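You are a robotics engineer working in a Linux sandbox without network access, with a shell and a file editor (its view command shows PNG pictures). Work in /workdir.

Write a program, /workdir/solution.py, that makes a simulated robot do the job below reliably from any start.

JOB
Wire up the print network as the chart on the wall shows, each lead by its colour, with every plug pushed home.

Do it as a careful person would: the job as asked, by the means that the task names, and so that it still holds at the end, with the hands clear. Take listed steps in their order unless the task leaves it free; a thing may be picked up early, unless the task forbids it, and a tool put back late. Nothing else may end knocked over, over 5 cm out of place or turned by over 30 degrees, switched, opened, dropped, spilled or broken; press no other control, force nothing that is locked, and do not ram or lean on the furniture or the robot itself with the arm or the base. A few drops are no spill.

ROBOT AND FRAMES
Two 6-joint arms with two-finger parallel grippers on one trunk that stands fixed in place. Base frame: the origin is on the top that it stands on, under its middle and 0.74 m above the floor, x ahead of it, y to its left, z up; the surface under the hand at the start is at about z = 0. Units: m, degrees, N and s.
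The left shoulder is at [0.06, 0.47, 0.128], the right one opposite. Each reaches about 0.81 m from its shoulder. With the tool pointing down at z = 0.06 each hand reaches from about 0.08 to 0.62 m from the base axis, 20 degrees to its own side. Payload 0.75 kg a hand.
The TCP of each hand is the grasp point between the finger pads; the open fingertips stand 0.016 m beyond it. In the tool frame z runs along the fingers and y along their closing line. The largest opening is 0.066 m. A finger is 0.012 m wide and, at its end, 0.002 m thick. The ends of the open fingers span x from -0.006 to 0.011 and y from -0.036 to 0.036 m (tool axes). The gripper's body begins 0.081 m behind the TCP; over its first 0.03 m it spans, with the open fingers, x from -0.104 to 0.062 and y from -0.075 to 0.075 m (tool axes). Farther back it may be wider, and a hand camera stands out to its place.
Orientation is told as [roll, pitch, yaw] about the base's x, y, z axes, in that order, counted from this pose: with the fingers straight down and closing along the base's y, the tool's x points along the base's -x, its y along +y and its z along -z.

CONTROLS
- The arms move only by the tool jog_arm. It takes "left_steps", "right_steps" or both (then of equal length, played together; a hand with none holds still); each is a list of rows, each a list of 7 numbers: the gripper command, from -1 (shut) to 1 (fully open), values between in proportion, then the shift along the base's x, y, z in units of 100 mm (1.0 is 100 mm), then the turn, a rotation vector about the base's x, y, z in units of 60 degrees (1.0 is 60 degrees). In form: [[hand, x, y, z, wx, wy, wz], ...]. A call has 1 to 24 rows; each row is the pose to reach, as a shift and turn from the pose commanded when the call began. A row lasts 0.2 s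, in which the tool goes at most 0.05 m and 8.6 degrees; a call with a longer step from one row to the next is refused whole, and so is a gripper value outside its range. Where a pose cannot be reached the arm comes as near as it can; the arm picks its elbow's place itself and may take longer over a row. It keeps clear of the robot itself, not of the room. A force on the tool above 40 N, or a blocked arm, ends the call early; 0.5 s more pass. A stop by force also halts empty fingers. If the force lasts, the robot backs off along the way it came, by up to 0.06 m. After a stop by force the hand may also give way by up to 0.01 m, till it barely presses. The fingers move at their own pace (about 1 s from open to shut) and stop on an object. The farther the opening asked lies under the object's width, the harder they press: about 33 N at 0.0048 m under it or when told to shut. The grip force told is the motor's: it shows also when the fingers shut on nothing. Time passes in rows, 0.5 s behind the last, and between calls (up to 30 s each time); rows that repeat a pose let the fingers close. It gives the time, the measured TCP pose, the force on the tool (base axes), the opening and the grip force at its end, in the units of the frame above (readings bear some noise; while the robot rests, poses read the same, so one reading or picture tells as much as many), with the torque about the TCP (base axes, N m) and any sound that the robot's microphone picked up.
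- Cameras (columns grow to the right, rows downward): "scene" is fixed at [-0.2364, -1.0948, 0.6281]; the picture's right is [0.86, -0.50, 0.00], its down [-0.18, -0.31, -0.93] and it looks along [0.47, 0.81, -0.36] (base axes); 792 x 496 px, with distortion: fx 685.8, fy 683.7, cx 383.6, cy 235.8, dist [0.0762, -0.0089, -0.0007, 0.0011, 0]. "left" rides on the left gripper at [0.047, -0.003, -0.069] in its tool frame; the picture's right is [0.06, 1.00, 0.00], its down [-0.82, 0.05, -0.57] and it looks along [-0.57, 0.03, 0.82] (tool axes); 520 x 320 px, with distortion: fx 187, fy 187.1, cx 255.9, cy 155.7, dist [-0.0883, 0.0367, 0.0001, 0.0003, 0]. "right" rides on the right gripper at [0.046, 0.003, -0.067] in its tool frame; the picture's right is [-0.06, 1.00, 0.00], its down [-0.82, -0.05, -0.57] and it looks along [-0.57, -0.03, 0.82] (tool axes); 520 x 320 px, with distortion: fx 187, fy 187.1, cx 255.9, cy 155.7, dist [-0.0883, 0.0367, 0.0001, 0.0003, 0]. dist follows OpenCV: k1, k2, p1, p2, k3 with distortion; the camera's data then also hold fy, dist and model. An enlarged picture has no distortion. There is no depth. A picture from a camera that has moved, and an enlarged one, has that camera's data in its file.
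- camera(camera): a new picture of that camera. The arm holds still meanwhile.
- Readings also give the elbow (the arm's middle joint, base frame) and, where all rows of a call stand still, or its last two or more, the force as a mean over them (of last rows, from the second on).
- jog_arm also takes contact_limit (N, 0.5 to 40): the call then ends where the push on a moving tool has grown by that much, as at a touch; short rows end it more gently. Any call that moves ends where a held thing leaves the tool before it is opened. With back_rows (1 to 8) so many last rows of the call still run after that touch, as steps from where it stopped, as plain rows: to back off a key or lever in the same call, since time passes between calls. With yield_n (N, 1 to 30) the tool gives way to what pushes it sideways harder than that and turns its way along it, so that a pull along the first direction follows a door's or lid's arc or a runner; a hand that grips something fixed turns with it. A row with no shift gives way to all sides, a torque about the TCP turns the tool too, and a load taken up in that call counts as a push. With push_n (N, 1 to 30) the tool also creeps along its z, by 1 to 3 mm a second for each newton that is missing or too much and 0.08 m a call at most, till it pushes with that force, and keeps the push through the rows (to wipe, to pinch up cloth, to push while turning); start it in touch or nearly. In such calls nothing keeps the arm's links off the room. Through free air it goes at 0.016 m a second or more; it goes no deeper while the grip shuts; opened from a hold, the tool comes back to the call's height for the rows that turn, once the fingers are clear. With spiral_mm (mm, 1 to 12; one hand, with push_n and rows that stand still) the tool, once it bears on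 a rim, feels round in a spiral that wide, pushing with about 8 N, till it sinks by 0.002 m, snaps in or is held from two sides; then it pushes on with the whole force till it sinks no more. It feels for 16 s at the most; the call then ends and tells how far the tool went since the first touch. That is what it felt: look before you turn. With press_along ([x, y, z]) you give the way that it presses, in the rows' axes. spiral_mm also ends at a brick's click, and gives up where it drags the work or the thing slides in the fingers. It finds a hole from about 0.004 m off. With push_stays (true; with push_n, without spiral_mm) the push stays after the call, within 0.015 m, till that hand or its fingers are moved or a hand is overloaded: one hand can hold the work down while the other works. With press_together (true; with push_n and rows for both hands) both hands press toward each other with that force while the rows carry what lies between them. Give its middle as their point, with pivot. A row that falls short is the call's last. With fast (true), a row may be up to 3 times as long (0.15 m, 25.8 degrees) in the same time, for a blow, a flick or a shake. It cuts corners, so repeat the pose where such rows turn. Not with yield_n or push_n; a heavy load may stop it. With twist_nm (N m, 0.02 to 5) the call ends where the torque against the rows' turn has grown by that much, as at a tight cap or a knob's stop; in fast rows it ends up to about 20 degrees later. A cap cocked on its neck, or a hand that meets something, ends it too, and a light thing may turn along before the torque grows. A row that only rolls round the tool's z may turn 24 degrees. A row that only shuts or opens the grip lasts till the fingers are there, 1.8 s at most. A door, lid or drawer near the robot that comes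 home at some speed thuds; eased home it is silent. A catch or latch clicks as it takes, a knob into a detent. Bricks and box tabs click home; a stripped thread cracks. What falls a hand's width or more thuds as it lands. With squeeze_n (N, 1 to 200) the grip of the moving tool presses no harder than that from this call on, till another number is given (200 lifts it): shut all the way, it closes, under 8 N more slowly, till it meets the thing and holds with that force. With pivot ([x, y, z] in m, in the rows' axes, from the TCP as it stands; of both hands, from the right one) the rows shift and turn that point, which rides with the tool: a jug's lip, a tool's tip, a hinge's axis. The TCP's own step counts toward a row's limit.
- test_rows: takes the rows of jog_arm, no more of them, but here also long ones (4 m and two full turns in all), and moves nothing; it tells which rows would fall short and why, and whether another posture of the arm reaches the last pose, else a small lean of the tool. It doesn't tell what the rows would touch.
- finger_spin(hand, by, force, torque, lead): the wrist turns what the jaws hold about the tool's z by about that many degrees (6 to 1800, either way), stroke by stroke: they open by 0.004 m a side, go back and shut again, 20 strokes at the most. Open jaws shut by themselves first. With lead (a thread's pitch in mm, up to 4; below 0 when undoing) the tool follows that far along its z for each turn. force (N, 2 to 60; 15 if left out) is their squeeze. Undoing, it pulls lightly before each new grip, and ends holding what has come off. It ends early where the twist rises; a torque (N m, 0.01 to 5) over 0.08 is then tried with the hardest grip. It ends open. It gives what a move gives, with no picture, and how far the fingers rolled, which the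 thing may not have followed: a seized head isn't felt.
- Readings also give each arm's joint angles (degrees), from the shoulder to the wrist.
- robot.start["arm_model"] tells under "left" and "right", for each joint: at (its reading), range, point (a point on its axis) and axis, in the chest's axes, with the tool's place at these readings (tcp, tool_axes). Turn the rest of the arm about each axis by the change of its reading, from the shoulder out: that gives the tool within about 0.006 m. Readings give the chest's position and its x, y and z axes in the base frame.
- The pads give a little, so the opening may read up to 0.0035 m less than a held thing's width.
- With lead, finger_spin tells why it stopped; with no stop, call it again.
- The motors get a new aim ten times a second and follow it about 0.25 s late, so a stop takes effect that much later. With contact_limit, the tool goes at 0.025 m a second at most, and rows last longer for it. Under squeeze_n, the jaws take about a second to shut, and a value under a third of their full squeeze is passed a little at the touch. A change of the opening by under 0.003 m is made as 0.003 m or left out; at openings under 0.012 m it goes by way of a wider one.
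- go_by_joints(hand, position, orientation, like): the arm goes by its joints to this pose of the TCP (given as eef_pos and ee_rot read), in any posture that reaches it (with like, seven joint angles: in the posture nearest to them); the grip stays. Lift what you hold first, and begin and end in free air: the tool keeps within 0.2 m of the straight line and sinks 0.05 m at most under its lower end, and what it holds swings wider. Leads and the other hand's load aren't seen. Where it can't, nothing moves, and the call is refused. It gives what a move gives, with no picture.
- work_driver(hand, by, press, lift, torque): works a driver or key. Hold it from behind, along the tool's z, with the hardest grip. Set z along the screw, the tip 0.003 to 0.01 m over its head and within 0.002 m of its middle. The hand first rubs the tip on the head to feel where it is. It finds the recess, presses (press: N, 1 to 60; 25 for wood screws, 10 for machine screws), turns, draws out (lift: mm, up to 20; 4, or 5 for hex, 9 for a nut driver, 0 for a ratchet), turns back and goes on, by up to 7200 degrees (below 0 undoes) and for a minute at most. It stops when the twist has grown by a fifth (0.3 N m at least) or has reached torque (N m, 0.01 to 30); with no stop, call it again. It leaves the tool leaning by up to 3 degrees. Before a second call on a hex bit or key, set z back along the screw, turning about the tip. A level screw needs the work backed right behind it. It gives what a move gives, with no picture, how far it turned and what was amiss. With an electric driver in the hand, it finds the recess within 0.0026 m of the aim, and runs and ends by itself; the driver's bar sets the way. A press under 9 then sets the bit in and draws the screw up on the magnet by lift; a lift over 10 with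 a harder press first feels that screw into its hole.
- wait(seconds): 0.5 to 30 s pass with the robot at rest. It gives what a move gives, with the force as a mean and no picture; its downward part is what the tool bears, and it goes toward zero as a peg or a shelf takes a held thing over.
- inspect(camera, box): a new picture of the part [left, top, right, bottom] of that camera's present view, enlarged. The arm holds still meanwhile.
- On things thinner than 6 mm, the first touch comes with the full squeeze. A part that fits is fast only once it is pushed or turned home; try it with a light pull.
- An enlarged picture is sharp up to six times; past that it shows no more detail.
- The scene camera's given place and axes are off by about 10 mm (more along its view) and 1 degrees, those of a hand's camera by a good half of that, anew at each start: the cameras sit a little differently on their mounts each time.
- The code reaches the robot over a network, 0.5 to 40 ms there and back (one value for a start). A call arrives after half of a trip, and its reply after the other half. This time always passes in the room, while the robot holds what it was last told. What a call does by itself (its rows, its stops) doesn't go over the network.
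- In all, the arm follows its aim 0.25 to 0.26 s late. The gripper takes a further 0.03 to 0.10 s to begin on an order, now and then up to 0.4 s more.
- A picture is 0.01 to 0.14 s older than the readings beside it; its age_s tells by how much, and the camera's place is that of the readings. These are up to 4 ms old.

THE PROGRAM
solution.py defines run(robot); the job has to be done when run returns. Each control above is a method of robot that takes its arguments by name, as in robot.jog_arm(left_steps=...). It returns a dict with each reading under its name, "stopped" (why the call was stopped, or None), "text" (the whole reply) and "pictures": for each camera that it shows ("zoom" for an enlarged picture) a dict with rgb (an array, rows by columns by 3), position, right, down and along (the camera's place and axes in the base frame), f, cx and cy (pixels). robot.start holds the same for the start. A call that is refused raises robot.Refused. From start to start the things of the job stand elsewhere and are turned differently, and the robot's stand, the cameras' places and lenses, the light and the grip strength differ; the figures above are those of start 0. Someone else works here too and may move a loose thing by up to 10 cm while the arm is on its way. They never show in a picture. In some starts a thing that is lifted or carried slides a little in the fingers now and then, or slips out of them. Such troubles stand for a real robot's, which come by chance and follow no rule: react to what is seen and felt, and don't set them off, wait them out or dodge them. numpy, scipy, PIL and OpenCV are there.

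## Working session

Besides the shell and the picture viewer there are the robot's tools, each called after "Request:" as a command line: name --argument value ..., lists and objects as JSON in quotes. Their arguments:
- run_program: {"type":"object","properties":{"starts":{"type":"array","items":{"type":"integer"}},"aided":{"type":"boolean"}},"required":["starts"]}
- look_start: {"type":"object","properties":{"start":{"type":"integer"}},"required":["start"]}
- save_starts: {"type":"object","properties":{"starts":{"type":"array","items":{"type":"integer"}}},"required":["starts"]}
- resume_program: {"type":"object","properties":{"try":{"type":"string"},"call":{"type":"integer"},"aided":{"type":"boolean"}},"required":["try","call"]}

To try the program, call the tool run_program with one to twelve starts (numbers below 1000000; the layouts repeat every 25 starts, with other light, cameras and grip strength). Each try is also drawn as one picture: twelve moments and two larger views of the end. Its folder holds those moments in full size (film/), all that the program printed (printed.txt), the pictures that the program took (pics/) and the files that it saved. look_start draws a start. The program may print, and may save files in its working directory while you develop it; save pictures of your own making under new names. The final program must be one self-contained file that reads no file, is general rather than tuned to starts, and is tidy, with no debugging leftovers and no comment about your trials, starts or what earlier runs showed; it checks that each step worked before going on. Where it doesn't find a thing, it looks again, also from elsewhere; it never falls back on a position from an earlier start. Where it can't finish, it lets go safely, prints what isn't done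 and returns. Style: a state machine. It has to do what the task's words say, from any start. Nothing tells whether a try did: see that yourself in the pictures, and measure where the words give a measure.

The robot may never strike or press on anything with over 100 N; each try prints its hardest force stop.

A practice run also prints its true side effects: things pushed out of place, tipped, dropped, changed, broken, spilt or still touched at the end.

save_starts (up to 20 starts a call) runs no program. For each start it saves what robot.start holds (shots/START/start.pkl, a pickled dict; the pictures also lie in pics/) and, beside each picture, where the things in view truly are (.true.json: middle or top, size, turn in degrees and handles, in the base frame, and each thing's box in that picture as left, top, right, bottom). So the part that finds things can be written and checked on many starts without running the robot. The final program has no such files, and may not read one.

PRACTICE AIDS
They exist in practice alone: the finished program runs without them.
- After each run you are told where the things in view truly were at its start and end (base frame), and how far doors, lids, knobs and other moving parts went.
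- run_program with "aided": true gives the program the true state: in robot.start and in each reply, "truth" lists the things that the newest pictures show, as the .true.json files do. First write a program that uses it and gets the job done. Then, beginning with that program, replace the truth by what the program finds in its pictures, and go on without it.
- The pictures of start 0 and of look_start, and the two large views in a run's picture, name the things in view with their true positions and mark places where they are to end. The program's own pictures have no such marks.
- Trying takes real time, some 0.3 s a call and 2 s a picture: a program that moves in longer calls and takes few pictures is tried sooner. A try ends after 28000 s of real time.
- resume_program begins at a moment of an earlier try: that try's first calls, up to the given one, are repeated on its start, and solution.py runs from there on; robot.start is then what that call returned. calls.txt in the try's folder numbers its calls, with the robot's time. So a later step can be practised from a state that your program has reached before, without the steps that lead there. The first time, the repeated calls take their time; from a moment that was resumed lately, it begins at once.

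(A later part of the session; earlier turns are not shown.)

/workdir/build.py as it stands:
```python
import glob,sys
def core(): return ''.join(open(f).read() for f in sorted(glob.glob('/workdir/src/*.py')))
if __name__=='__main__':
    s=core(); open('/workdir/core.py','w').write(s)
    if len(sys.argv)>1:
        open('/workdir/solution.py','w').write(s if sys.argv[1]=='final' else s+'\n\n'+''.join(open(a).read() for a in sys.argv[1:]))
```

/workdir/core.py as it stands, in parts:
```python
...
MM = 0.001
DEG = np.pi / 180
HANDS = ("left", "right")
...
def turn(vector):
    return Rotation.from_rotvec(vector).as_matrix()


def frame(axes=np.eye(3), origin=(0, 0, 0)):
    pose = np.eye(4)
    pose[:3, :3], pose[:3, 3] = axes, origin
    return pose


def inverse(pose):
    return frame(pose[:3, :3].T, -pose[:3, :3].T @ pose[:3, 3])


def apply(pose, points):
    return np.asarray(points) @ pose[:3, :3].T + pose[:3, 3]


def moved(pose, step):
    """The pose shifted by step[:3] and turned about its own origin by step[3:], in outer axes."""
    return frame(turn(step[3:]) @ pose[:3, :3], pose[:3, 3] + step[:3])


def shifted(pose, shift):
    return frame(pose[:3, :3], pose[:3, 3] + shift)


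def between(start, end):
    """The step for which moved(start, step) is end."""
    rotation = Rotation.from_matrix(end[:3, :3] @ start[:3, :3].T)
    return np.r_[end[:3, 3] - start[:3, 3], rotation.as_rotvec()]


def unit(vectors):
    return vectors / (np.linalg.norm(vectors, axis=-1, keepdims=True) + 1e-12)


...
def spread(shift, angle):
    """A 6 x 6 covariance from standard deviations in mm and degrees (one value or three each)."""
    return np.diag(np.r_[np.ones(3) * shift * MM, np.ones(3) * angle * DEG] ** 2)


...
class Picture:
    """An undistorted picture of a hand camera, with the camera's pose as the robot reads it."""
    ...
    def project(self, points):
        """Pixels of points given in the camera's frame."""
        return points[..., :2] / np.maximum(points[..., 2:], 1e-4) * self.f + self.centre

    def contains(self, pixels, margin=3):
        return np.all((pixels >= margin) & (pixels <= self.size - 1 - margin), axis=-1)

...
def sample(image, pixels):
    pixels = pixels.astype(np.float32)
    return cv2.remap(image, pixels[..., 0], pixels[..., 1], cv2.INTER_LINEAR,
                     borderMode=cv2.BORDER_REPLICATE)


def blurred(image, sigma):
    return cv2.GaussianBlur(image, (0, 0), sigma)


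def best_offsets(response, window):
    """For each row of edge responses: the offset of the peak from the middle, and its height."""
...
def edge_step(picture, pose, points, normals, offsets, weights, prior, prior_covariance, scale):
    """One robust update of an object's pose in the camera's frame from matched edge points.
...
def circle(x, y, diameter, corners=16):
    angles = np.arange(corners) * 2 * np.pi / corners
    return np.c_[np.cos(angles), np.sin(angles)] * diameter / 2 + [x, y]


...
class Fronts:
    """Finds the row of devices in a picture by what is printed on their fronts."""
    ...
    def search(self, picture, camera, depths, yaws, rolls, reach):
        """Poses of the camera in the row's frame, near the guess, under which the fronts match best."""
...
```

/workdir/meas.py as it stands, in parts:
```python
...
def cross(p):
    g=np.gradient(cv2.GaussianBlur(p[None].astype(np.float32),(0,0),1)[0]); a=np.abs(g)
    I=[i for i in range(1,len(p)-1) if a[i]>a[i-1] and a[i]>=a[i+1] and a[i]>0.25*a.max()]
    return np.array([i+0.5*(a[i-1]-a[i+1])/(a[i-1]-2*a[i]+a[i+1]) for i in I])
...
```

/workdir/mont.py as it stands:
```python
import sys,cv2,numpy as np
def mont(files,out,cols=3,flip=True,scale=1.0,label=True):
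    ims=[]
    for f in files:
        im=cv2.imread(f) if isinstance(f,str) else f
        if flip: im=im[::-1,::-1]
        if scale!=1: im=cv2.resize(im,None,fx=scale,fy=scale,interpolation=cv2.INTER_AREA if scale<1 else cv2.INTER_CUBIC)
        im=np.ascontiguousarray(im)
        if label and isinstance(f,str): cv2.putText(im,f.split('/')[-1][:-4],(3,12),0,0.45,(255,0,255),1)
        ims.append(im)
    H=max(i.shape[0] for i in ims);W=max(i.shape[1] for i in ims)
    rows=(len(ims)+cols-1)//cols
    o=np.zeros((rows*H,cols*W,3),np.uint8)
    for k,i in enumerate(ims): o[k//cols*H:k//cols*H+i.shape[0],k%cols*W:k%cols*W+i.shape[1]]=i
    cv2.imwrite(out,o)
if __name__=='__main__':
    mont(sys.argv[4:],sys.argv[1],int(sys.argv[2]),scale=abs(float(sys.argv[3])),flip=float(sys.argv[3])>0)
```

Request:
run_program --starts '[0,2,6,13,20]'

```text
start 0: the program ran to its end; ended at 63 s after 82 calls; force stops 0; side effects: none; picture: runs/007_start0/film.png
truly, at the start (base frame, m): black usb lead middle [0.216, 0.343, 0.003]; black usb plug middle [0.313, 0.411, 0.006], turned -69.0 degrees; black usb plug middle [0.333, 0.36, 0.006], turned -69.0 degrees; blue network lead middle [0.147, 0.187, 0.003]; blue network plug middle [0.263, 0.214, 0.007], turned -90.0 degrees; blue network plug middle [0.263, 0.16, 0.007], turned -90.0 degrees; yellow network lead middle [0.258, 0.095, 0.003]; yellow network plug middle [0.367, 0.146, 0.007], turned -78.0 degrees; yellow network plug middle [0.378, 0.093, 0.007], turned -78.0 degrees; green network lead middle [0.255, -0.026, 0.004]; green network plug middle [0.363, 0.011, 0.007], turned -87.0 degrees; green network plug middle [0.374, -0.015, 0.007], turned -72.0 degrees; grey usb lead middle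 [0.262, -0.089, 0.003]; grey usb plug middle [0.379, -0.101, 0.006], turned -106.0 degrees; grey usb plug middle [0.362, -0.152, 0.006], turned -109.0 degrees; red power lead middle [0.203, -0.208, 0.003]
truly, at the end (base frame, m): black usb lead middle [0.216, 0.343, 0.003]; black usb plug middle [0.313, 0.411, 0.006], turned -69.0 degrees; black usb plug middle [0.333, 0.36, 0.006], turned -69.0 degrees; blue network lead middle [0.147, 0.187, 0.003]; blue network plug middle [0.263, 0.214, 0.007], turned -90.0 degrees; blue network plug middle [0.263, 0.16, 0.007], turned -90.0 degrees; yellow network lead middle [0.258, 0.095, 0.003]; yellow network plug middle [0.367, 0.146, 0.007], turned -78.0 degrees; yellow network plug middle [0.378, 0.093, 0.007], turned -78.0 degrees; green network lead middle [0.255, -0.026, 0.004]; green network plug middle [0.363, 0.011, 0.007], turned -87.0 degrees; green network plug middle [0.374, -0.015, 0.007], turned -72.0 degrees; grey usb lead middle [0.262, -0.089, 0.003]; grey usb plug middle [0.379, -0.101, 0.006], turned -106.0 degrees; grey usb plug middle [0.362, -0.152, 0.006], turned -109.0 degrees; red power lead middle [0.203, -0.208, 0.003]
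2135 [ 0.44819479  0.03440811 -0.00961472] [-0.40529769 -0.63500708 -2.63030653]

start 2: the program ran to its end; ended at 62 s after 82 calls; force stops 0; side effects: none; picture: runs/007_start2/film.png
truly, at the start (base frame, m): black usb lead middle [0.273, 0.247, 0.003]; black usb plug middle [0.353, 0.333, 0.006], turned -55.0 degrees; black usb plug middle [0.384, 0.29, 0.006], turned -59.0 degrees; blue network lead middle [0.319, 0.197, 0.004]; blue network plug middle [0.435, 0.231, 0.007], turned -84.0 degrees; blue network plug middle [0.436, 0.184, 0.007], turned -85.0 degrees; yellow network lead middle [0.338, 0.119, 0.003]; yellow network plug middle [0.459, 0.116, 0.007], turned -97.0 degrees; yellow network plug middle [0.445, 0.069, 0.007], turned -105.0 degrees; green network lead middle [0.36, -0.03, 0.003]; green network plug middle [0.47, 0.019, 0.007], turned -79.0 degrees; green network plug middle [0.48, -0.035, 0.007], turned -79.0 degrees; grey usb lead middle [0.367, -0.17, 0.003]; grey usb plug middle [0.471, -0.114, 0.006], turned -75.0 degrees; grey usb plug middle [0.485, -0.167, 0.006], turned -75.0 degrees; red power lead middle [0.355, -0.319, 0.005]
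truly, at the end (base frame, m): black usb lead middle [0.273, 0.247, 0.003]; black usb plug middle [0.353, 0.333, 0.006], turned -55.0 degrees; black usb plug middle [0.384, 0.29, 0.006], turned -59.0 degrees; blue network lead middle [0.319, 0.197, 0.004]; blue network plug middle [0.435, 0.231, 0.007], turned -84.0 degrees; blue network plug middle [0.436, 0.184, 0.007], turned -85.0 degrees; yellow network lead middle [0.338, 0.119, 0.003]; yellow network plug middle [0.459, 0.116, 0.007], turned -97.0 degrees; yellow network plug middle [0.445, 0.069, 0.007], turned -105.0 degrees; green network lead middle [0.36, -0.03, 0.003]; green network plug middle [0.47, 0.019, 0.007], turned -79.0 degrees; green network plug middle [0.48, -0.035, 0.007], turned -79.0 degrees; grey usb lead middle [0.367, -0.17, 0.003]; grey usb plug middle [0.471, -0.114, 0.006], turned -75.0 degrees; grey usb plug middle [0.485, -0.167, 0.006], turned -75.0 degrees; red power lead middle [0.355, -0.319, 0.005]
1387 [ 0.51087794  0.0417     -0.00722866] [-0.31795289  2.30449245  0.54977247]

start 6: the program ran to its end; ended at 59 s after 82 calls; force stops 0; side effects: none; picture: runs/007_start6/film.png
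truly, at the start (base frame, m): black usb lead middle [0.359, 0.342, 0.003]; black usb plug middle [0.464, 0.397, 0.006], turned -76.0 degrees; black usb plug middle [0.477, 0.344, 0.006], turned -76.0 degrees; blue network lead middle [0.324, 0.209, 0.003]; blue network plug middle [0.423, 0.276, 0.007], turned -69.0 degrees; blue network plug middle [0.442, 0.226, 0.007], turned -69.0 degrees; yellow network lead middle [0.352, 0.107, 0.003]; yellow network plug middle [0.472, 0.109, 0.007], turned -102.0 degrees; yellow network plug middle [0.46, 0.056, 0.007], turned -102.0 degrees; green network lead middle [0.369, -0.041, 0.003]; green network plug middle [0.478, 0.006, 0.007], turned -78.0 degrees; green network plug middle [0.489, -0.047, 0.007], turned -78.0 degrees; grey usb lead middle [0.261, -0.129, 0.003]; grey usb plug middle [0.37, -0.084, 0.006], turned -81.0 degrees; grey usb plug middle [0.378, -0.137, 0.006], turned -81.0 degrees; red power lead middle [0.361, -0.207, 0.003]
truly, at the end (base frame, m): black usb lead middle [0.359, 0.342, 0.003]; black usb plug middle [0.464, 0.397, 0.006], turned -76.0 degrees; black usb plug middle [0.477, 0.344, 0.006], turned -76.0 degrees; blue network lead middle [0.324, 0.209, 0.003]; blue network plug middle [0.423, 0.276, 0.007], turned -69.0 degrees; blue network plug middle [0.442, 0.226, 0.007], turned -69.0 degrees; yellow network lead middle [0.352, 0.107, 0.003]; yellow network plug middle [0.472, 0.109, 0.007], turned -102.0 degrees; yellow network plug middle [0.46, 0.056, 0.007], turned -102.0 degrees; green network lead middle [0.369, -0.041, 0.003]; green network plug middle [0.478, 0.006, 0.007], turned -78.0 degrees; green network plug middle [0.489, -0.047, 0.007], turned -78.0 degrees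; grey usb lead middle [0.261, -0.129, 0.003]; grey usb plug middle [0.37, -0.084, 0.006], turned -81.0 degrees; grey usb plug middle [0.378, -0.137, 0.006], turned -81.0 degrees; red power lead middle [0.361, -0.207, 0.003]
1461 [0.52624076 0.04202871 0.01393118] [ 0.66733977 -1.97100202 -0.99500373]

start 13: the program ran to its end; ended at 62 s after 82 calls; force stops 0; side effects: none; picture: runs/007_start13/film.png
truly, at the start (base frame, m): black usb lead middle [0.304, 0.352, 0.003]; black usb plug middle [0.411, 0.401, 0.006], turned -77.0 degrees; black usb plug middle [0.42, 0.357, 0.006], turned -78.0 degrees; blue network lead middle [0.325, 0.297, 0.005]; blue network plug middle [0.442, 0.264, 0.007], turned -118.0 degrees; blue network plug middle [0.414, 0.217, 0.007], turned -120.0 degrees; yellow network lead middle [0.363, 0.109, 0.003]; yellow network plug middle [0.48, 0.137, 0.007], turned -90.0 degrees; yellow network plug middle [0.48, 0.083, 0.007], turned -90.0 degrees; green network lead middle [0.322, 0.002, 0.003]; green network plug middle [0.441, -0.003, 0.007], turned -106.0 degrees; green network plug middle [0.427, -0.055, 0.007], turned -106.0 degrees; grey usb lead middle [0.344, -0.127, 0.003]; grey usb plug middle [0.46, -0.106, 0.006], turned -93.0 degrees; grey usb plug middle [0.458, -0.16, 0.006], turned -93.0 degrees; red power lead middle [0.359, -0.298, 0.003]
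truly, at the end (base frame, m): black usb lead middle [0.304, 0.352, 0.003]; black usb plug middle [0.411, 0.401, 0.006], turned -77.0 degrees; black usb plug middle [0.42, 0.357, 0.006], turned -78.0 degrees; blue network lead middle [0.325, 0.297, 0.005]; blue network plug middle [0.442, 0.264, 0.007], turned -118.0 degrees; blue network plug middle [0.414, 0.217, 0.007], turned -120.0 degrees; yellow network lead middle [0.363, 0.109, 0.003]; yellow network plug middle [0.48, 0.137, 0.007], turned -90.0 degrees; yellow network plug middle [0.48, 0.083, 0.007], turned -90.0 degrees; green network lead middle [0.322, 0.002, 0.003]; green network plug middle [0.441, -0.003, 0.007], turned -106.0 degrees; green network plug middle [0.427, -0.055, 0.007], turned -106.0 degrees; grey usb lead middle [0.344, -0.127, 0.003]; grey usb plug middle [0.46, -0.106, 0.006], turned -93.0 degrees; grey usb plug middle [0.458, -0.16, 0.006], turned -93.0 degrees; red power lead middle [0.359, -0.298, 0.003]
1806 [ 5.22296378e-01  4.92092153e-02 -1.07907518e-05] [ 0.17698695 -0.92033527  0.06320536]

start 20: the program ran to its end; ended at 64 s after 82 calls; force stops 0; side effects: none; picture: runs/007_start20/film.png
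truly, at the start (base frame, m): black usb lead middle [0.237, 0.346, 0.003]; black usb plug middle [0.334, 0.414, 0.006], turned -69.0 degrees; black usb plug middle [0.354, 0.363, 0.006], turned -69.0 degrees; blue network lead middle [0.168, 0.222, 0.003]; blue network plug middle [0.266, 0.291, 0.007], turned -68.0 degrees; blue network plug middle [0.287, 0.241, 0.007], turned -68.0 degrees; yellow network lead middle [0.273, 0.212, 0.005]; yellow network plug middle [0.396, 0.207, 0.007], turned -126.0 degrees; yellow network plug middle [0.364, 0.164, 0.007], turned -126.0 degrees; green network lead middle [0.205, 0.055, 0.003]; green network plug middle [0.323, 0.078, 0.007], turned -92.0 degrees; green network plug middle [0.32, 0.024, 0.007], turned -92.0 degrees; grey usb lead middle [0.205, -0.027, 0.003]; grey usb plug middle [0.323, -0.031, 0.006], turned -105.0 degrees; grey usb plug middle [0.309, -0.083, 0.006], turned -105.0 degrees; red power lead middle [0.222, -0.229, 0.004]
truly, at the end (base frame, m): black usb lead middle [0.237, 0.346, 0.003]; black usb plug middle [0.334, 0.414, 0.006], turned -69.0 degrees; black usb plug middle [0.354, 0.363, 0.006], turned -69.0 degrees; blue network lead middle [0.168, 0.222, 0.003]; blue network plug middle [0.266, 0.291, 0.007], turned -68.0 degrees; blue network plug middle [0.287, 0.241, 0.007], turned -68.0 degrees; yellow network lead middle [0.273, 0.212, 0.005]; yellow network plug middle [0.396, 0.207, 0.007], turned -126.0 degrees; yellow network plug middle [0.364, 0.164, 0.007], turned -126.0 degrees; green network lead middle [0.205, 0.055, 0.003]; green network plug middle [0.323, 0.078, 0.007], turned -92.0 degrees; green network plug middle [0.32, 0.024, 0.007], turned -92.0 degrees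; grey usb lead middle [0.205, -0.027, 0.003]; grey usb plug middle [0.323, -0.031, 0.006], turned -105.0 degrees; grey usb plug middle [0.309, -0.083, 0.006], turned -105.0 degrees; red power lead middle [0.222, -0.229, 0.004]
1862 [0.42549713 0.08990724 0.00886366] [ 1.99720931  1.76994985 -3.76516863]
```

```bash
cd /workdir; python3 - <<'E'
import pickle,numpy as np,cv2
from mont import mont
ims=[]
for s in (0,13):
    P,L=pickle.load(open(f'runs/007_start{s}/pics.pkl','rb'))
    F=[p for p in P if p['tag']=='finger']
    for i in ((0,1,2) if s==0 else (3,4,5)): 
        ims.append((255*(F[i]['rgb'][:,:,::-1]/255.)**0.6).astype(np.uint8)); print(F[i]['f'],F[i]['cx'],F[i]['cy'],F[i]['gap'])
mont(ims,'v/a.png',3,flip=False)
E
```

```text
356.1 251.6 192.1 0.0659
356.1 251.6 192.1 0.0301
356.1 251.6 192.1 0.015
356.1 251.6 192.1 0.0659
356.1 251.6 192.1 0.0299
356.1 251.6 192.1 0.0151
```

View /workdir/v/a.png

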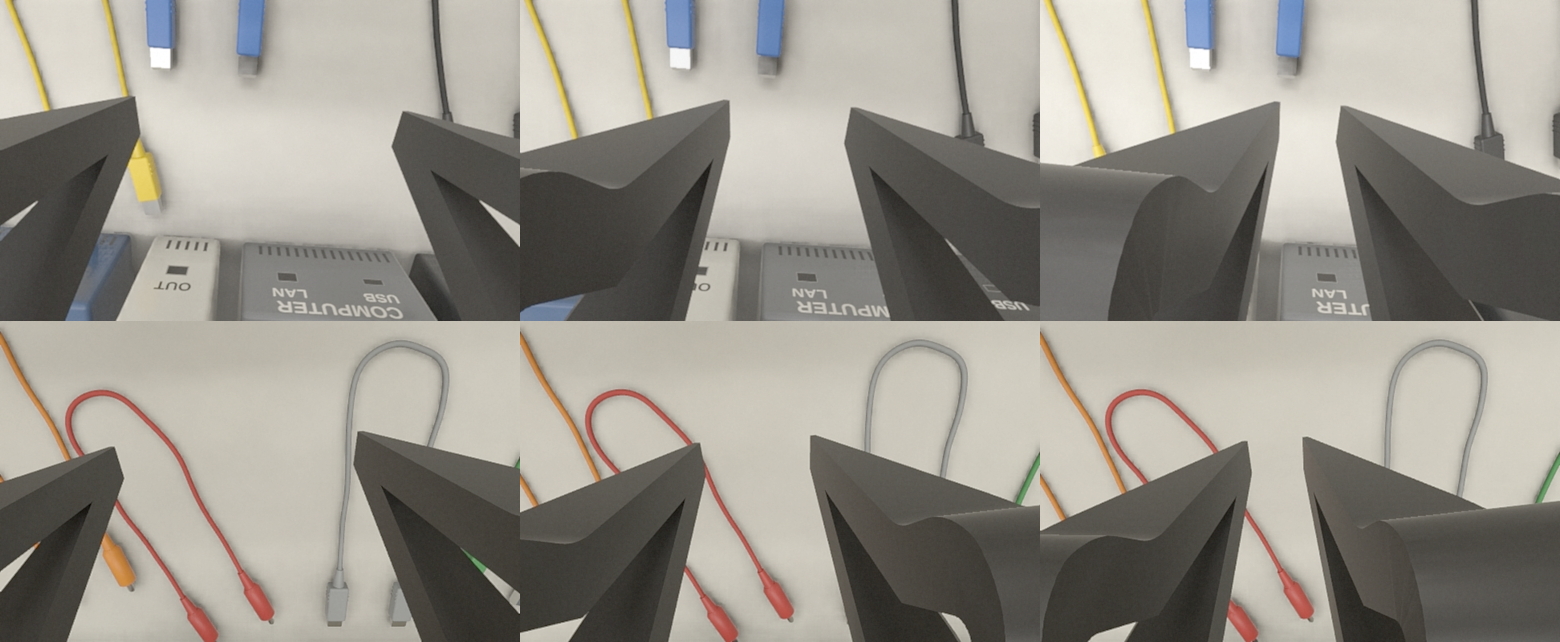

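```bash
cd /workdir; cat > t2.py <<'E'
from core import *
import pickle,time
from scipy.optimize import least_squares
np.set_printoptions(precision=2,suppress=True,linewidth=160)
from mont import mont
D=[]
for s in (0,2,6,13,20):
    P,L=pickle.load(open(f'runs/007_start{s}/pics.pkl','rb'))
    F=[p for p in P if p['tag']=='finger']
    for k in (0,3):
        D.append([(Picture(p),p['gap'],inverse(Picture(p).read_pose)@p['pose']) for p in F[k:k+3]])
# model: near tip, far tip, far edge point, outer point (x, y beyond the pad, z)
m0=np.array([6,0,16,-6,0,16,-12,0,-14,12,14,-4.0])
def pts(m,gap):
    V=m.reshape(4,3)*MM+[0,gap/2,0]; A=[];B=[]
    for s in (1,-1):
        W=V*[1,s,1]
        for a,b in ((3,0),(0,1),(1,2)):
            t=np.linspace(0.12,0.88,14)[:,None]; A.append(W[a]+(W[b]-W[a])*t); B.append(np.tile((W[b]-W[a])*s,(14,1)))
    return np.vstack(A),unit(np.vstack(B))
def geo(p,pose,A,B):
    X=apply(pose,A); px=p.project(X); tg=unit(p.project(apply(pose,A+B*MM))-px); return X,px,tg[:,::-1]*[1,-1]
def match(p,pose,m,gap,L):
    A,B=pts(m,gap); X,px,n=geo(p,pose,A,B); g=blurred(np.sqrt(p.grey),0.8); st=np.arange(-L-1,L+2)
    pr=sample(g,px[:,None]+st[:,None]*n[:,None]); r=np.gradient(pr,axis=1)*SG
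    o,s=best_offsets(r,L); return px+o[:,None]*n,(s>0.4)&p.contains(px)
p,gap,pose=D[0][0]; A,B=pts(m0,gap); X,px,n=geo(p,pose,A,B); print(px[[13,14,27,28,41]],n[20],px[0]); SG=np.sign(n[20]@(p.centre-px[20]))
poses=[]
for d in D:
    best=None
    G=np.stack(np.meshgrid(*[np.arange(-14,15,1.5)*MM]*3),-1).reshape(-1,3); sc=0
    for p,gap,pose in d[:2]:
        A,B=pts(m0,gap); X,px,n=geo(p,pose,A,B); g=blurred(np.sqrt(p.grey),4); q=p.project(X[None]+G[:,None])
        sc=sc+SG*(sample(g,q+4*n)-sample(g,q-4*n)).sum(1)
    poses.append(shifted(d[0][2],G[sc.argmax()]))
m=m0.copy()
for L in (20,14,10,6,4,3,3):
    M=[[match(p,poses[i],m,gap,L) for p,gap,_ in d] for i,d in enumerate(D)]
    def f(x):
        r=[]
        for i,d in enumerate(D):
            po=moved(poses[i],x[12+6*i:18+6*i])
            for (p,gap,_),(q,ok) in zip(d,M[i]):
                X,px,n=geo(p,po,*pts(x[:12],gap)); e=((q-px)*n).sum(1)*ok; r.append(np.arcsinh(e/0.5)/2)
            r.append(between(inverse(d[0][2]),inverse(po))/np.r_[[4*MM]*3,[0.5*DEG]*3])
        r.append((x[:12]-m0)/np.array([9,.2,9,9,.2,9,9,.2,.1,9,9,.1])); r.append([(x[2]+x[5]-32)/0.1*0])
        return np.concatenate(r)
    s=least_squares(f,np.r_[m,np.zeros(6*len(D))],x_scale=np.r_[np.ones(12),np.full(6*len(D),1e-3)],max_nfev=8); m=s.x[:12]
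    poses=[moved(poses[i],s.x[12+6*i:18+6*i]) for i in range(len(D))]
    print(L,m,np.median(np.abs(s.fun))*1.0)
for d,po in zip(D,poses):
    e=between(inverse(d[0][2]),inverse(po)); print(e[:3]*1e3,e[3:]/DEG)
ims=[]
for i in (0,1,7):
  for p,gap,_ in D[i][::2]:
    im=np.ascontiguousarray(p.rgb[:,:,::-1].astype(np.uint8)); X,px,n=geo(p,poses[i],*pts(m,gap))
    for q in px: cv2.circle(im,tuple(np.int32(q+.5).tolist()),1,(0,0,255),-1)
    ims.append(im)
mont(ims,'v/a.png',3,flip=False)
E
python3 t2.py
```

```text
[[392.01 139.68]
 [380.42 142.57]
 [371.59 172.02]
 [373.2  185.74]
 [395.92 258.49]] [0.96 0.29] [470.42 155.69]
20 [  6.68  -0.04  17.08  -3.36   0.06  15.82 -13.14   2.66 -13.94  10.89  12.43  -3.99] 0.39862355355817364
14 [  7.44   0.06   9.29  -2.81  -0.09   8.86 -10.8    2.11 -13.95   9.65   7.14  -4.  ] 0.16634611035932279
10 [  7.4    0.05   8.96  -2.88  -0.08   8.63 -10.59   2.03 -13.95   9.28   7.8   -4.  ] 0.14667140569895534
6 [  7.44   0.04   9.01  -2.85  -0.08   8.7  -10.55   2.03 -13.95   9.34   7.75  -4.  ] 0.14006264307718114
4 [  7.41   0.04   8.97  -2.88  -0.08   8.64 -10.58   2.03 -13.95   9.31   7.73  -4.  ] 0.13682763336312367
3 [  7.44   0.04   8.98  -2.83  -0.08   8.63 -10.55   2.03 -13.95   9.34   7.73  -4.  ] 0.1343314335861042
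3 [  7.41   0.04   8.96  -2.86  -0.08   8.6  -10.57   2.03 -13.95   9.31   7.72  -4.  ] 0.13469155623146464
[-6.7  -3.21 -7.39] [-0.15  0.19  0.18]
[  6.69   4.67 -21.32] [ 0.23  0.02 -0.01]
[ 7.74 -3.98 -0.27] [ 0.28 -0.49 -0.23]
[ 0.19  1.07 -6.03] [-0.3  -0.01  0.49]
[-9.24  3.95 -1.31] [-0.26 -0.02  0.13]
[-5.01  7.19 -4.2 ] [ 0.21  0.15 -0.21]
[-1.67  4.74 -7.23] [ 0.04 -0.11 -0.01]
[ -0.45   3.71 -12.9 ] [-0.34 -0.22  0.08]
[ 9.03  0.18 -9.79] [ 0.27 -0.35 -0.02]
[-1.33  3.83 -2.05] [-0.06 -0.3  -0.46]
```

View /workdir/v/a.png

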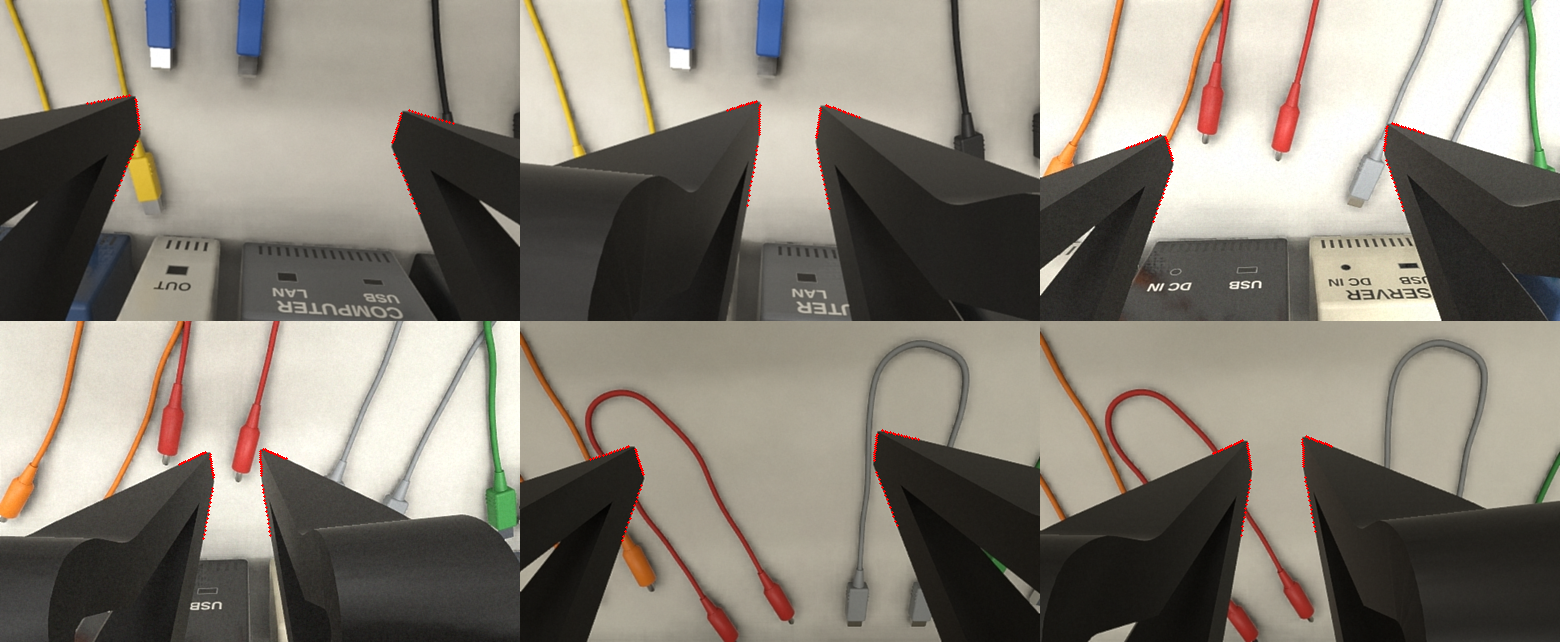

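```bash
cd /workdir; cat > src/35_fingers.py <<'E'


# ---------------------------------------------------------------------------------------------
# The fingertips, which show where a hand's camera truly sits
# ---------------------------------------------------------------------------------------------

# Corners of a fingertip's outline in tool axes (mm); y counts outward from the pad.
FINGER_OUTLINE = np.array([[9.3, 7.7, 3.2], [7.4, 0, 16.15], [-2.9, 0, 15.85], [-10.6, 2.05, -6.75]])


def finger_edges(gap):
    points, directions = [], []
    for side in (1, -1):
        corners = (FINGER_OUTLINE * MM + [0, gap / 2, 0]) * [1, side, 1]
        for a, b in zip(corners, corners[1:]):
            points.append(a + (b - a) * np.linspace(0.12, 0.88, 14)[:, None])
            directions.append(np.tile(unit(b - a) * side, (14, 1)))
    return np.vstack(points), np.vstack(directions)


def fit_fingers(picture, gap, stated):
    """The tool's pose in the camera's frame, and the share of the fingers' outline that matched."""
    points, directions = finger_edges(gap)

    def outline(pose):
        pixels = picture.project(apply(pose, points))
        tangents = unit(picture.project(apply(pose, points + directions * MM)) - pixels)
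        return pixels, tangents[:, ::-1] * [1, -1]

    tone = np.sqrt(picture.grey)
    shifts = np.stack(np.meshgrid(*[np.arange(-21, 22, 1.5) * MM] * 3), -1).reshape(-1, 3)
    pixels = picture.project(apply(stated, points)[None] + shifts[:, None])
    normals, coarse = outline(stated)[1], blurred(tone, 2.5)
    contrast = sample(coarse, pixels + 4 * normals) - sample(coarse, pixels - 4 * normals)
    pose = shifted(stated, shifts[np.argmax(np.clip(contrast, -3, 3).sum(axis=1))])
    fine = blurred(tone, 0.8)
    for reach in (10, 6, 4, 3, 3):
        pixels, normals = outline(pose)
        steps = np.arange(-reach - 1, reach + 2)
        response = np.gradient(sample(fine, pixels[:, None] + steps[:, None] * normals[:, None]), axis=1)
        offsets, strength = best_offsets(response, reach)
        weights = (strength > 0.3) * picture.contains(pixels) / 0.5 ** 2
        pose, _, fit = edge_step(picture, pose, apply(pose, points), normals, offsets, weights,
                                 stated, spread(8, 0.4), reach / 2)
    return pose, np.mean(fit > 0.5)
E
python3 build.py; cat > t3.py <<'E'
from core import *
import pickle,time,lib0
from scipy.optimize import least_squares
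np.set_printoptions(precision=2,suppress=True,linewidth=170)
F=Fronts(); ALL={}
for s in (0,2,6,13,20):
    P,L=pickle.load(open(f'runs/007_start{s}/pics.pkl','rb')); start=pickle.load(open(f'shots/{s}/start.pkl','rb')); K={h:lib0.Kin(start,h) for h in HANDS}
    mount={};nom={}
    for h in HANDS:
        ps=[p for p in P if p['hand']==h]
        e=np.mean([between(inverse(ps[0]['pose'])@Picture(ps[0]).read_pose,inverse(p['pose'])@Picture(p).read_pose) for p in ps],0)
        nom[h]=moved(inverse(ps[0]['pose'])@Picture(ps[0]).read_pose,e)
        for p in ps[2::-1]:
            m,sh=fit_fingers(Picture(p),p['gap'],inverse(nom[h])); mount[h]=inverse(m)
            if s==0: print(h,sh,between(nom[h],mount[h])*np.r_[[1e3]*3,[1/DEG]*3])
    obs=[]; row={}
    for p in P:
        if p['tag']=='finger': continue
        h=p['hand']; pic=Picture(p); tool=pic.read_pose@inverse(nom[h]); cam0=tool@mount[h]
        if p['tag']=='far':
            cam=inverse(frame(origin=[0.48,0.05,0]))@cam0
            c=F.search(pic,cam,np.arange(-0.11,0.09,0.01),[0],np.array([-4,0,4])*DEG,(120,25))[0]; cam=c
        else:
            cam=inverse(row[h])@cam0; c=F.search(pic,cam,np.arange(-0.016,0.017,0.004),[0],np.array([-3,0,3])*DEG,(25,25))[0]
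        c,I,m=F.fit(pic,c,cam,spread(15,5),reaches=(4,3,2.5,2,1.6,1,.6,.4,.4))
        if p['tag']=='far': row[h]=cam0@inverse(c)
        if len(m)>200: obs.append((h,K[h].ik(tool,p['q']),c,I,p['force']))
    ALL[s]=(obs,mount,K)
pickle.dump(ALL,open('t3.pkl','wb'))
E
python3 t3.py; cat > t4.py <<'E'
from core import *
import pickle,time,lib0
from scipy.optimize import least_squares
np.set_printoptions(precision=2,suppress=True,linewidth=170)
ALL=pickle.load(open('t3.pkl','rb'))
def grav(K,q):
    A,J,P=K.fk(q); ax=J[3:].T; c=[((P[1]+P[2])/2,0.8,2),((P[2]+P[4])/2,0.75,3),(P[4]+0.45*(A[:3,3]-P[4]),0.9,5)]
    return np.array([sum(m*np.cross(p-P[i],[0,0,-9.81])@ax[i] for p,m,n in c if i<n) for i in range(6)])
for mode in ('offs','grav'):
  for s,(obs,mount,K) in ALL.items():
    G=[grav(K[h],q) for h,q,*_ in obs]
    W=[np.linalg.cholesky(np.linalg.inv(np.linalg.inv(I+np.eye(6))*2+spread(0.4,0.15))).T for h,q,c,I,f in obs]
    def res(x):
        row=frame(turn([0,0,x[2]]),[x[0],x[1],0]); out=[]
        for (h,q,c,I,f),g in zip(obs,G):
            e=x[3:21] if h=='left' else x[21:39]
            cam=K[h].fk(q+e[:6]+e[12:18]*g)[0]@moved(mount[h],e[6:12]); out.append(between(c,inverse(row)@cam))
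        return np.array(out)
    sg=np.r_[[2*DEG]*6,[0.7*MM]*3,[0.4*DEG]*3,np.array([1e-6,.5,.7,1,1,1e-6])*DEG*(1 if mode=='grav' else 1e-4)]
    f=lambda x:np.r_[np.concatenate([w@r for w,r in zip(W,res(x))]),x[3:]/np.r_[sg,sg]]
    o=least_squares(f,np.r_[0.48,0.05,0,np.zeros(36)],x_scale=np.r_[.01,.01,.01,sg,sg],loss='soft_l1',max_nfev=15); x=o.x; r=res(x)
    print(mode,s,len(obs),'row',x[:2]*1e3,round(x[2]/DEG,2),'chi',np.mean(o.fun**2).round(2),'mad',1.48*np.median(np.abs(r),0)*np.r_[[1e3]*3,[1/DEG]*3])
    for e in (x[3:21],x[21:39]): print('     ',e[:6]/DEG,e[6:9]*1e3,e[9:12]/DEG,e[13:17]/DEG if mode=='grav' else '')
E
python3 t4.py
```

```text
left 0.09523809523809523 [11.01 12.3   7.12  0.02  0.01 -0.21]
left 0.16666666666666666 [-23.82  15.24   6.88  -0.    -0.16   0.34]
left 0.21428571428571427 [-23.71 -11.42  -4.59   0.06  -0.01  -0.21]
right 0.25 [  4.22  19.43 -16.6   -0.08  -0.05   0.17]
right 0.19047619047619047 [-23.13   8.49 -11.78   0.22   0.12  -0.18]
right 0.21428571428571427 [ -5.53 -11.56   0.3    0.06  -0.06  -0.62]
offs 0 32 row [441.64  38.17] 0.21 chi 22.41 mad [2.47 3.92 3.67 0.11 0.54 0.23]
      [-1.11  1.88 -0.96  1.11 -0.74  0.25] [-0.03 -0.03  0.1 ] [ 0.01  0.09 -0.  ] 
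      [ 0.28 -0.32 -1.08  0.77 -0.19 -2.21] [-0.06  0.11 -0.03] [-0.    0.13 -0.11] 
offs 2 22 row [520.08  42.54] 0.88 chi 88.19 mad [6.97 4.79 1.92 0.26 0.46 0.24]
      [ 0.68  3.01  0.83  3.21 -2.12  3.46] [ 0.08 -0.07  0.08] [ 0.12  0.06 -0.12] 
      [ 3.48  0.03 -0.14 -2.6   0.27  3.97] [ 0.22  0.11 -0.11] [ 0.13 -0.2   0.12] 
offs 6 28 row [527.91  47.08] 1.16 chi 45.7 mad [2.77 3.58 3.83 0.21 0.36 0.2 ]
      [-2.43  2.42  0.32  1.83 -1.91 -1.52] [0.34 0.58 0.51] [ 0.43 -0.18 -0.07] 
      [ 0.85  1.21 -0.7   1.84  0.86 -0.43] [ 0.92 -0.16  0.07] [ 0.11  0.1  -0.02] 
offs 13 31 row [510.71  49.85] 0.37 chi 14.21 mad [0.44 0.68 0.56 0.08 0.14 0.06]
      [-0.15 -0.03 -0.24 -0.11  1.48 -0.65] [-9.14 -0.02  3.12] [ 0.13 -0.04  0.03] 
      [-0.   -0.62  0.24  0.81  1.27 -1.02] [-12.88  -1.31  -1.12] [-0.24 -0.06  0.09] 
offs 20 30 row [436.9   91.96] -0.49 chi 86.33 mad [10.43  3.31  3.43  0.4   0.92  0.56]
      [-1.62  1.54  3.24 -1.82 -4.6   0.19] [0.07 0.46 0.48] [ 0.28 -0.12 -0.11] 
      [-1.29 -0.49  3.39 -2.96 -2.96 -3.04] [ 0.08 -0.59  0.21] [-0.43 -0.27  0.01] 
grav 0 32 row [436.81  35.83] 0.51 chi 21.09 mad [2.69 4.59 2.56 0.23 0.33 0.21]
      [-0.34  3.29 -0.76  1.39 -0.11  1.12] [0.05 0.   0.17] [-0.05  0.02 -0.05] [-0.21 -0.05  0.16  0.03]
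      [-0.   -1.54  0.19  1.55 -0.3  -3.03] [-0.02  0.16 -0.11] [-0.08  0.2  -0.16] [ 0.02  0.04 -0.05  0.13]
grav 2 22 row [522.07  43.22] 1.0 chi 88.21 mad [6.09 3.36 1.74 0.2  0.32 0.18]
      [ 0.79  3.01  0.76  2.8  -2.55  4.44] [ 0.11 -0.12  0.11] [ 0.15  0.07 -0.15] [0.16 0.01 0.13 0.06]
      [ 3.39 -0.12  0.24 -2.35  0.06  3.58] [ 0.3   0.18 -0.14] [ 0.19 -0.16  0.08] [ 0.02 -0.12 -0.05  0.28]
grav 6 28 row [509.41  41.17] 0.45 chi 69.9 mad [3.52 6.96 6.23 0.7  1.7  0.55]
      [-0.49  0.69  1.09  1.57 -1.51  0.35] [0.06 0.07 0.04] [ 0.12 -0.01 -0.03] [ 0.04  0.4   0.1  -0.06]
      [ 2.29 -0.99  1.32  1.89  0.84  1.93] [ 0.11 -0.02 -0.06] [-0.02 -0.01  0.08] [-0.07  0.61  0.12  0.09]
grav 13 31 row [496.22  48.22] 0.16 chi 18.87 mad [0.57 2.87 1.88 0.12 0.18 0.08]
      [ 0.4  -0.77  0.15 -0.18  1.3  -0.27] [-0.    0.03 -0.02] [-0.02 -0.02  0.  ] [ 0.02  0.09 -0.02  0.04]
      [ 0.24 -1.77  0.51  0.74  1.24 -0.49] [-0.01 -0.04 -0.07] [ 0.02  0.01 -0.01] [-0.04  0.28  0.04  0.02]
grav 20 30 row [443.76  82.73] -0.48 chi 99.11 mad [7.76 6.26 6.33 0.7  1.17 1.55]
      [-1.77  3.87  0.05 -1.33 -3.27 -0.69] [-0.03  0.01  0.19] [ 0.12 -0.02  0.03] [-0.1  -0.11 -0.04 -0.06]
      [-2.46 -0.08  1.02 -3.   -1.63 -2.1 ] [-0.02 -0.16  0.08] [-0.13 -0.11 -0.05] [-0.04  0.52 -0.16 -0.06]
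```

```bash
cd /workdir; sed -i 's/return pixels, tangents\[:, ::-1\] \* \[1, -1\]/return pixels, tangents[:, ::-1] * [-1, 1]/' src/35_fingers.py; python3 build.py; python3 t3.py; sed -i "s/loss='soft_l1',max_nfev=15/max_nfev=15/" t4.py; python3 t4.py
```

```text
left 1.0 [-7.56 -3.42 -0.95 -0.21  0.37 -0.05]
left 1.0 [-7.4  -3.43 -1.2  -0.22  0.35  0.01]
left 0.9404761904761905 [-7.05 -3.48 -0.45 -0.28 -0.    0.07]
right 1.0 [  6.82   4.56 -14.8    0.21   0.06   0.01]
right 1.0 [  6.82   4.81 -15.08   0.3    0.12   0.1 ]
right 1.0 [  6.64   4.83 -14.45   0.37   0.1    0.04]
offs 0 32 row [420.22  49.18] 0.34 chi 0.37 mad [0.55 0.4  0.46 0.03 0.13 0.07]
      [-0.52 -0.11 -0.08  1.07  0.57  0.69] [0.8  0.91 0.76] [ 0.37  0.25 -0.26] 
      [ 0.1  -0.42  0.43  1.06 -1.61 -3.08] [ 0.87 -0.72  0.87] [-0.14  0.24  0.13] 
offs 2 30 row [518.25  50.14] 0.31 chi 6.64 mad [0.89 0.54 0.97 0.09 0.32 0.15]
      [ 0.14 -0.07  0.12  0.57  0.96  3.66] [-0.8   0.37  0.33] [ 1.16 -0.53 -0.23] 
      [ 1.04  0.4  -0.25 -2.24 -0.59  1.96] [ 1.66  1.44 -0.2 ] [ 0.11 -0.19 -0.27] 
offs 6 31 row [518.89  47.76] 0.25 chi 3.28 mad [1.11 1.05 0.87 0.23 0.28 0.17]
      [-0.87  0.06  0.28  1.55  0.44 -2.89] [0.68 0.81 0.83] [ 1.22 -0.25 -0.06] 
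      [-0.57  0.27 -0.25  2.07  0.8  -2.9 ] [-0.93 -2.07  0.52] [-0.47 -0.05  0.33] 
offs 13 31 row [511.39  48.17] 0.27 chi 11.82 mad [0.6  0.73 0.56 0.14 0.23 0.13]
      [ 0.28 -0.12  0.07 -0.5   1.56 -0.01] [ 4.7   1.41 -0.68] [ 0.46  0.25 -0.35] 
      [-0.05 -0.4   0.22  0.79  1.4  -1.17] [ 2.59 -1.07  1.55] [-0.61 -0.05  0.34] 
offs 20 30 row [420.02  95.72] -0.19 chi 1.46 mad [0.48 0.81 1.21 0.1  0.43 0.31]
      [ 0.61  0.1   0.29 -0.97 -1.27  0.8 ] [-0.19  0.41 -0.46] [ 0.01  0.39 -0.16] 
      [ 0.93 -0.23  0.76 -2.8  -0.76 -1.58] [-0.32  0.14 -0.12] [-0.25  0.32 -0.11] 
grav 0 32 row [420.46  49.13] 0.33 chi 0.34 mad [0.5  0.4  0.48 0.04 0.15 0.06]
      [-0.55  0.05 -0.2   1.01  0.63  0.66] [0.51 0.79 0.57] [ 0.47  0.13 -0.22] [-0.01  0.02  0.63  0.3 ]
      [ 0.07 -0.31  0.4   1.03 -1.6  -3.1 ] [ 0.63 -0.66  0.72] [-0.19  0.13  0.1 ] [-0.01  0.    0.48  0.3 ]
grav 2 30 row [516.54  51.52] 0.47 chi 6.47 mad [1.   0.61 0.89 0.11 0.31 0.12]
      [ 0.25 -1.01  1.04  0.61  0.72  3.77] [-0.6   0.71  1.44] [ 1.02 -0.59 -0.35] [ 0.07 -0.13  0.19  1.59]
      [ 1.23  0.42 -0.15 -2.2  -0.71  1.95] [ 1.39  1.41 -0.27] [ 0.13 -0.29 -0.26] [-0.   -0.01  0.19  0.66]
grav 6 31 row [519.78  47.37] 0.19 chi 3.0 mad [1.03 1.15 0.94 0.17 0.27 0.18]
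      [-0.91  0.21 -1.98  1.49  0.23 -2.8 ] [0.52 0.35 1.2 ] [ 1.2  -0.09  0.03] [-0.03  0.65 -0.36  0.09]
      [-0.68  0.15 -2.45  1.83  0.76 -2.69] [-0.66 -1.32  1.23] [-0.54  0.1   0.17] [-0.01  0.67  0.21 -0.38]
grav 13 31 row [513.68  47.52] 0.12 chi 11.29 mad [0.74 0.76 0.68 0.19 0.24 0.14]
      [ 0.07  0.57 -3.51 -1.26  2.16  0.23] [ 4.48 -0.04 -0.66] [0.91 0.37 0.02] [-0.07  0.94  2.   -2.63]
      [-0.26  0.2  -0.45  0.86  1.21 -1.13] [ 1.7  -0.8   0.58] [-0.63 -0.21  0.23] [-0.05  0.16  0.12  0.67]
grav 20 30 row [419.94  96.18] -0.15 chi 1.39 mad [0.46 0.87 1.11 0.1  0.4  0.28]
      [ 0.59 -0.02  0.23 -1.14 -1.21  0.85] [-0.36  0.23 -0.27] [ 0.09  0.29 -0.1 ] [0.   0.05 1.03 0.36]
      [ 0.91 -0.08  0.77 -3.05 -0.61 -1.57] [-0.4   0.47 -0.22] [-0.39  0.22 -0.2 ] [-0.01 -0.03  1.24 -0.32]
```

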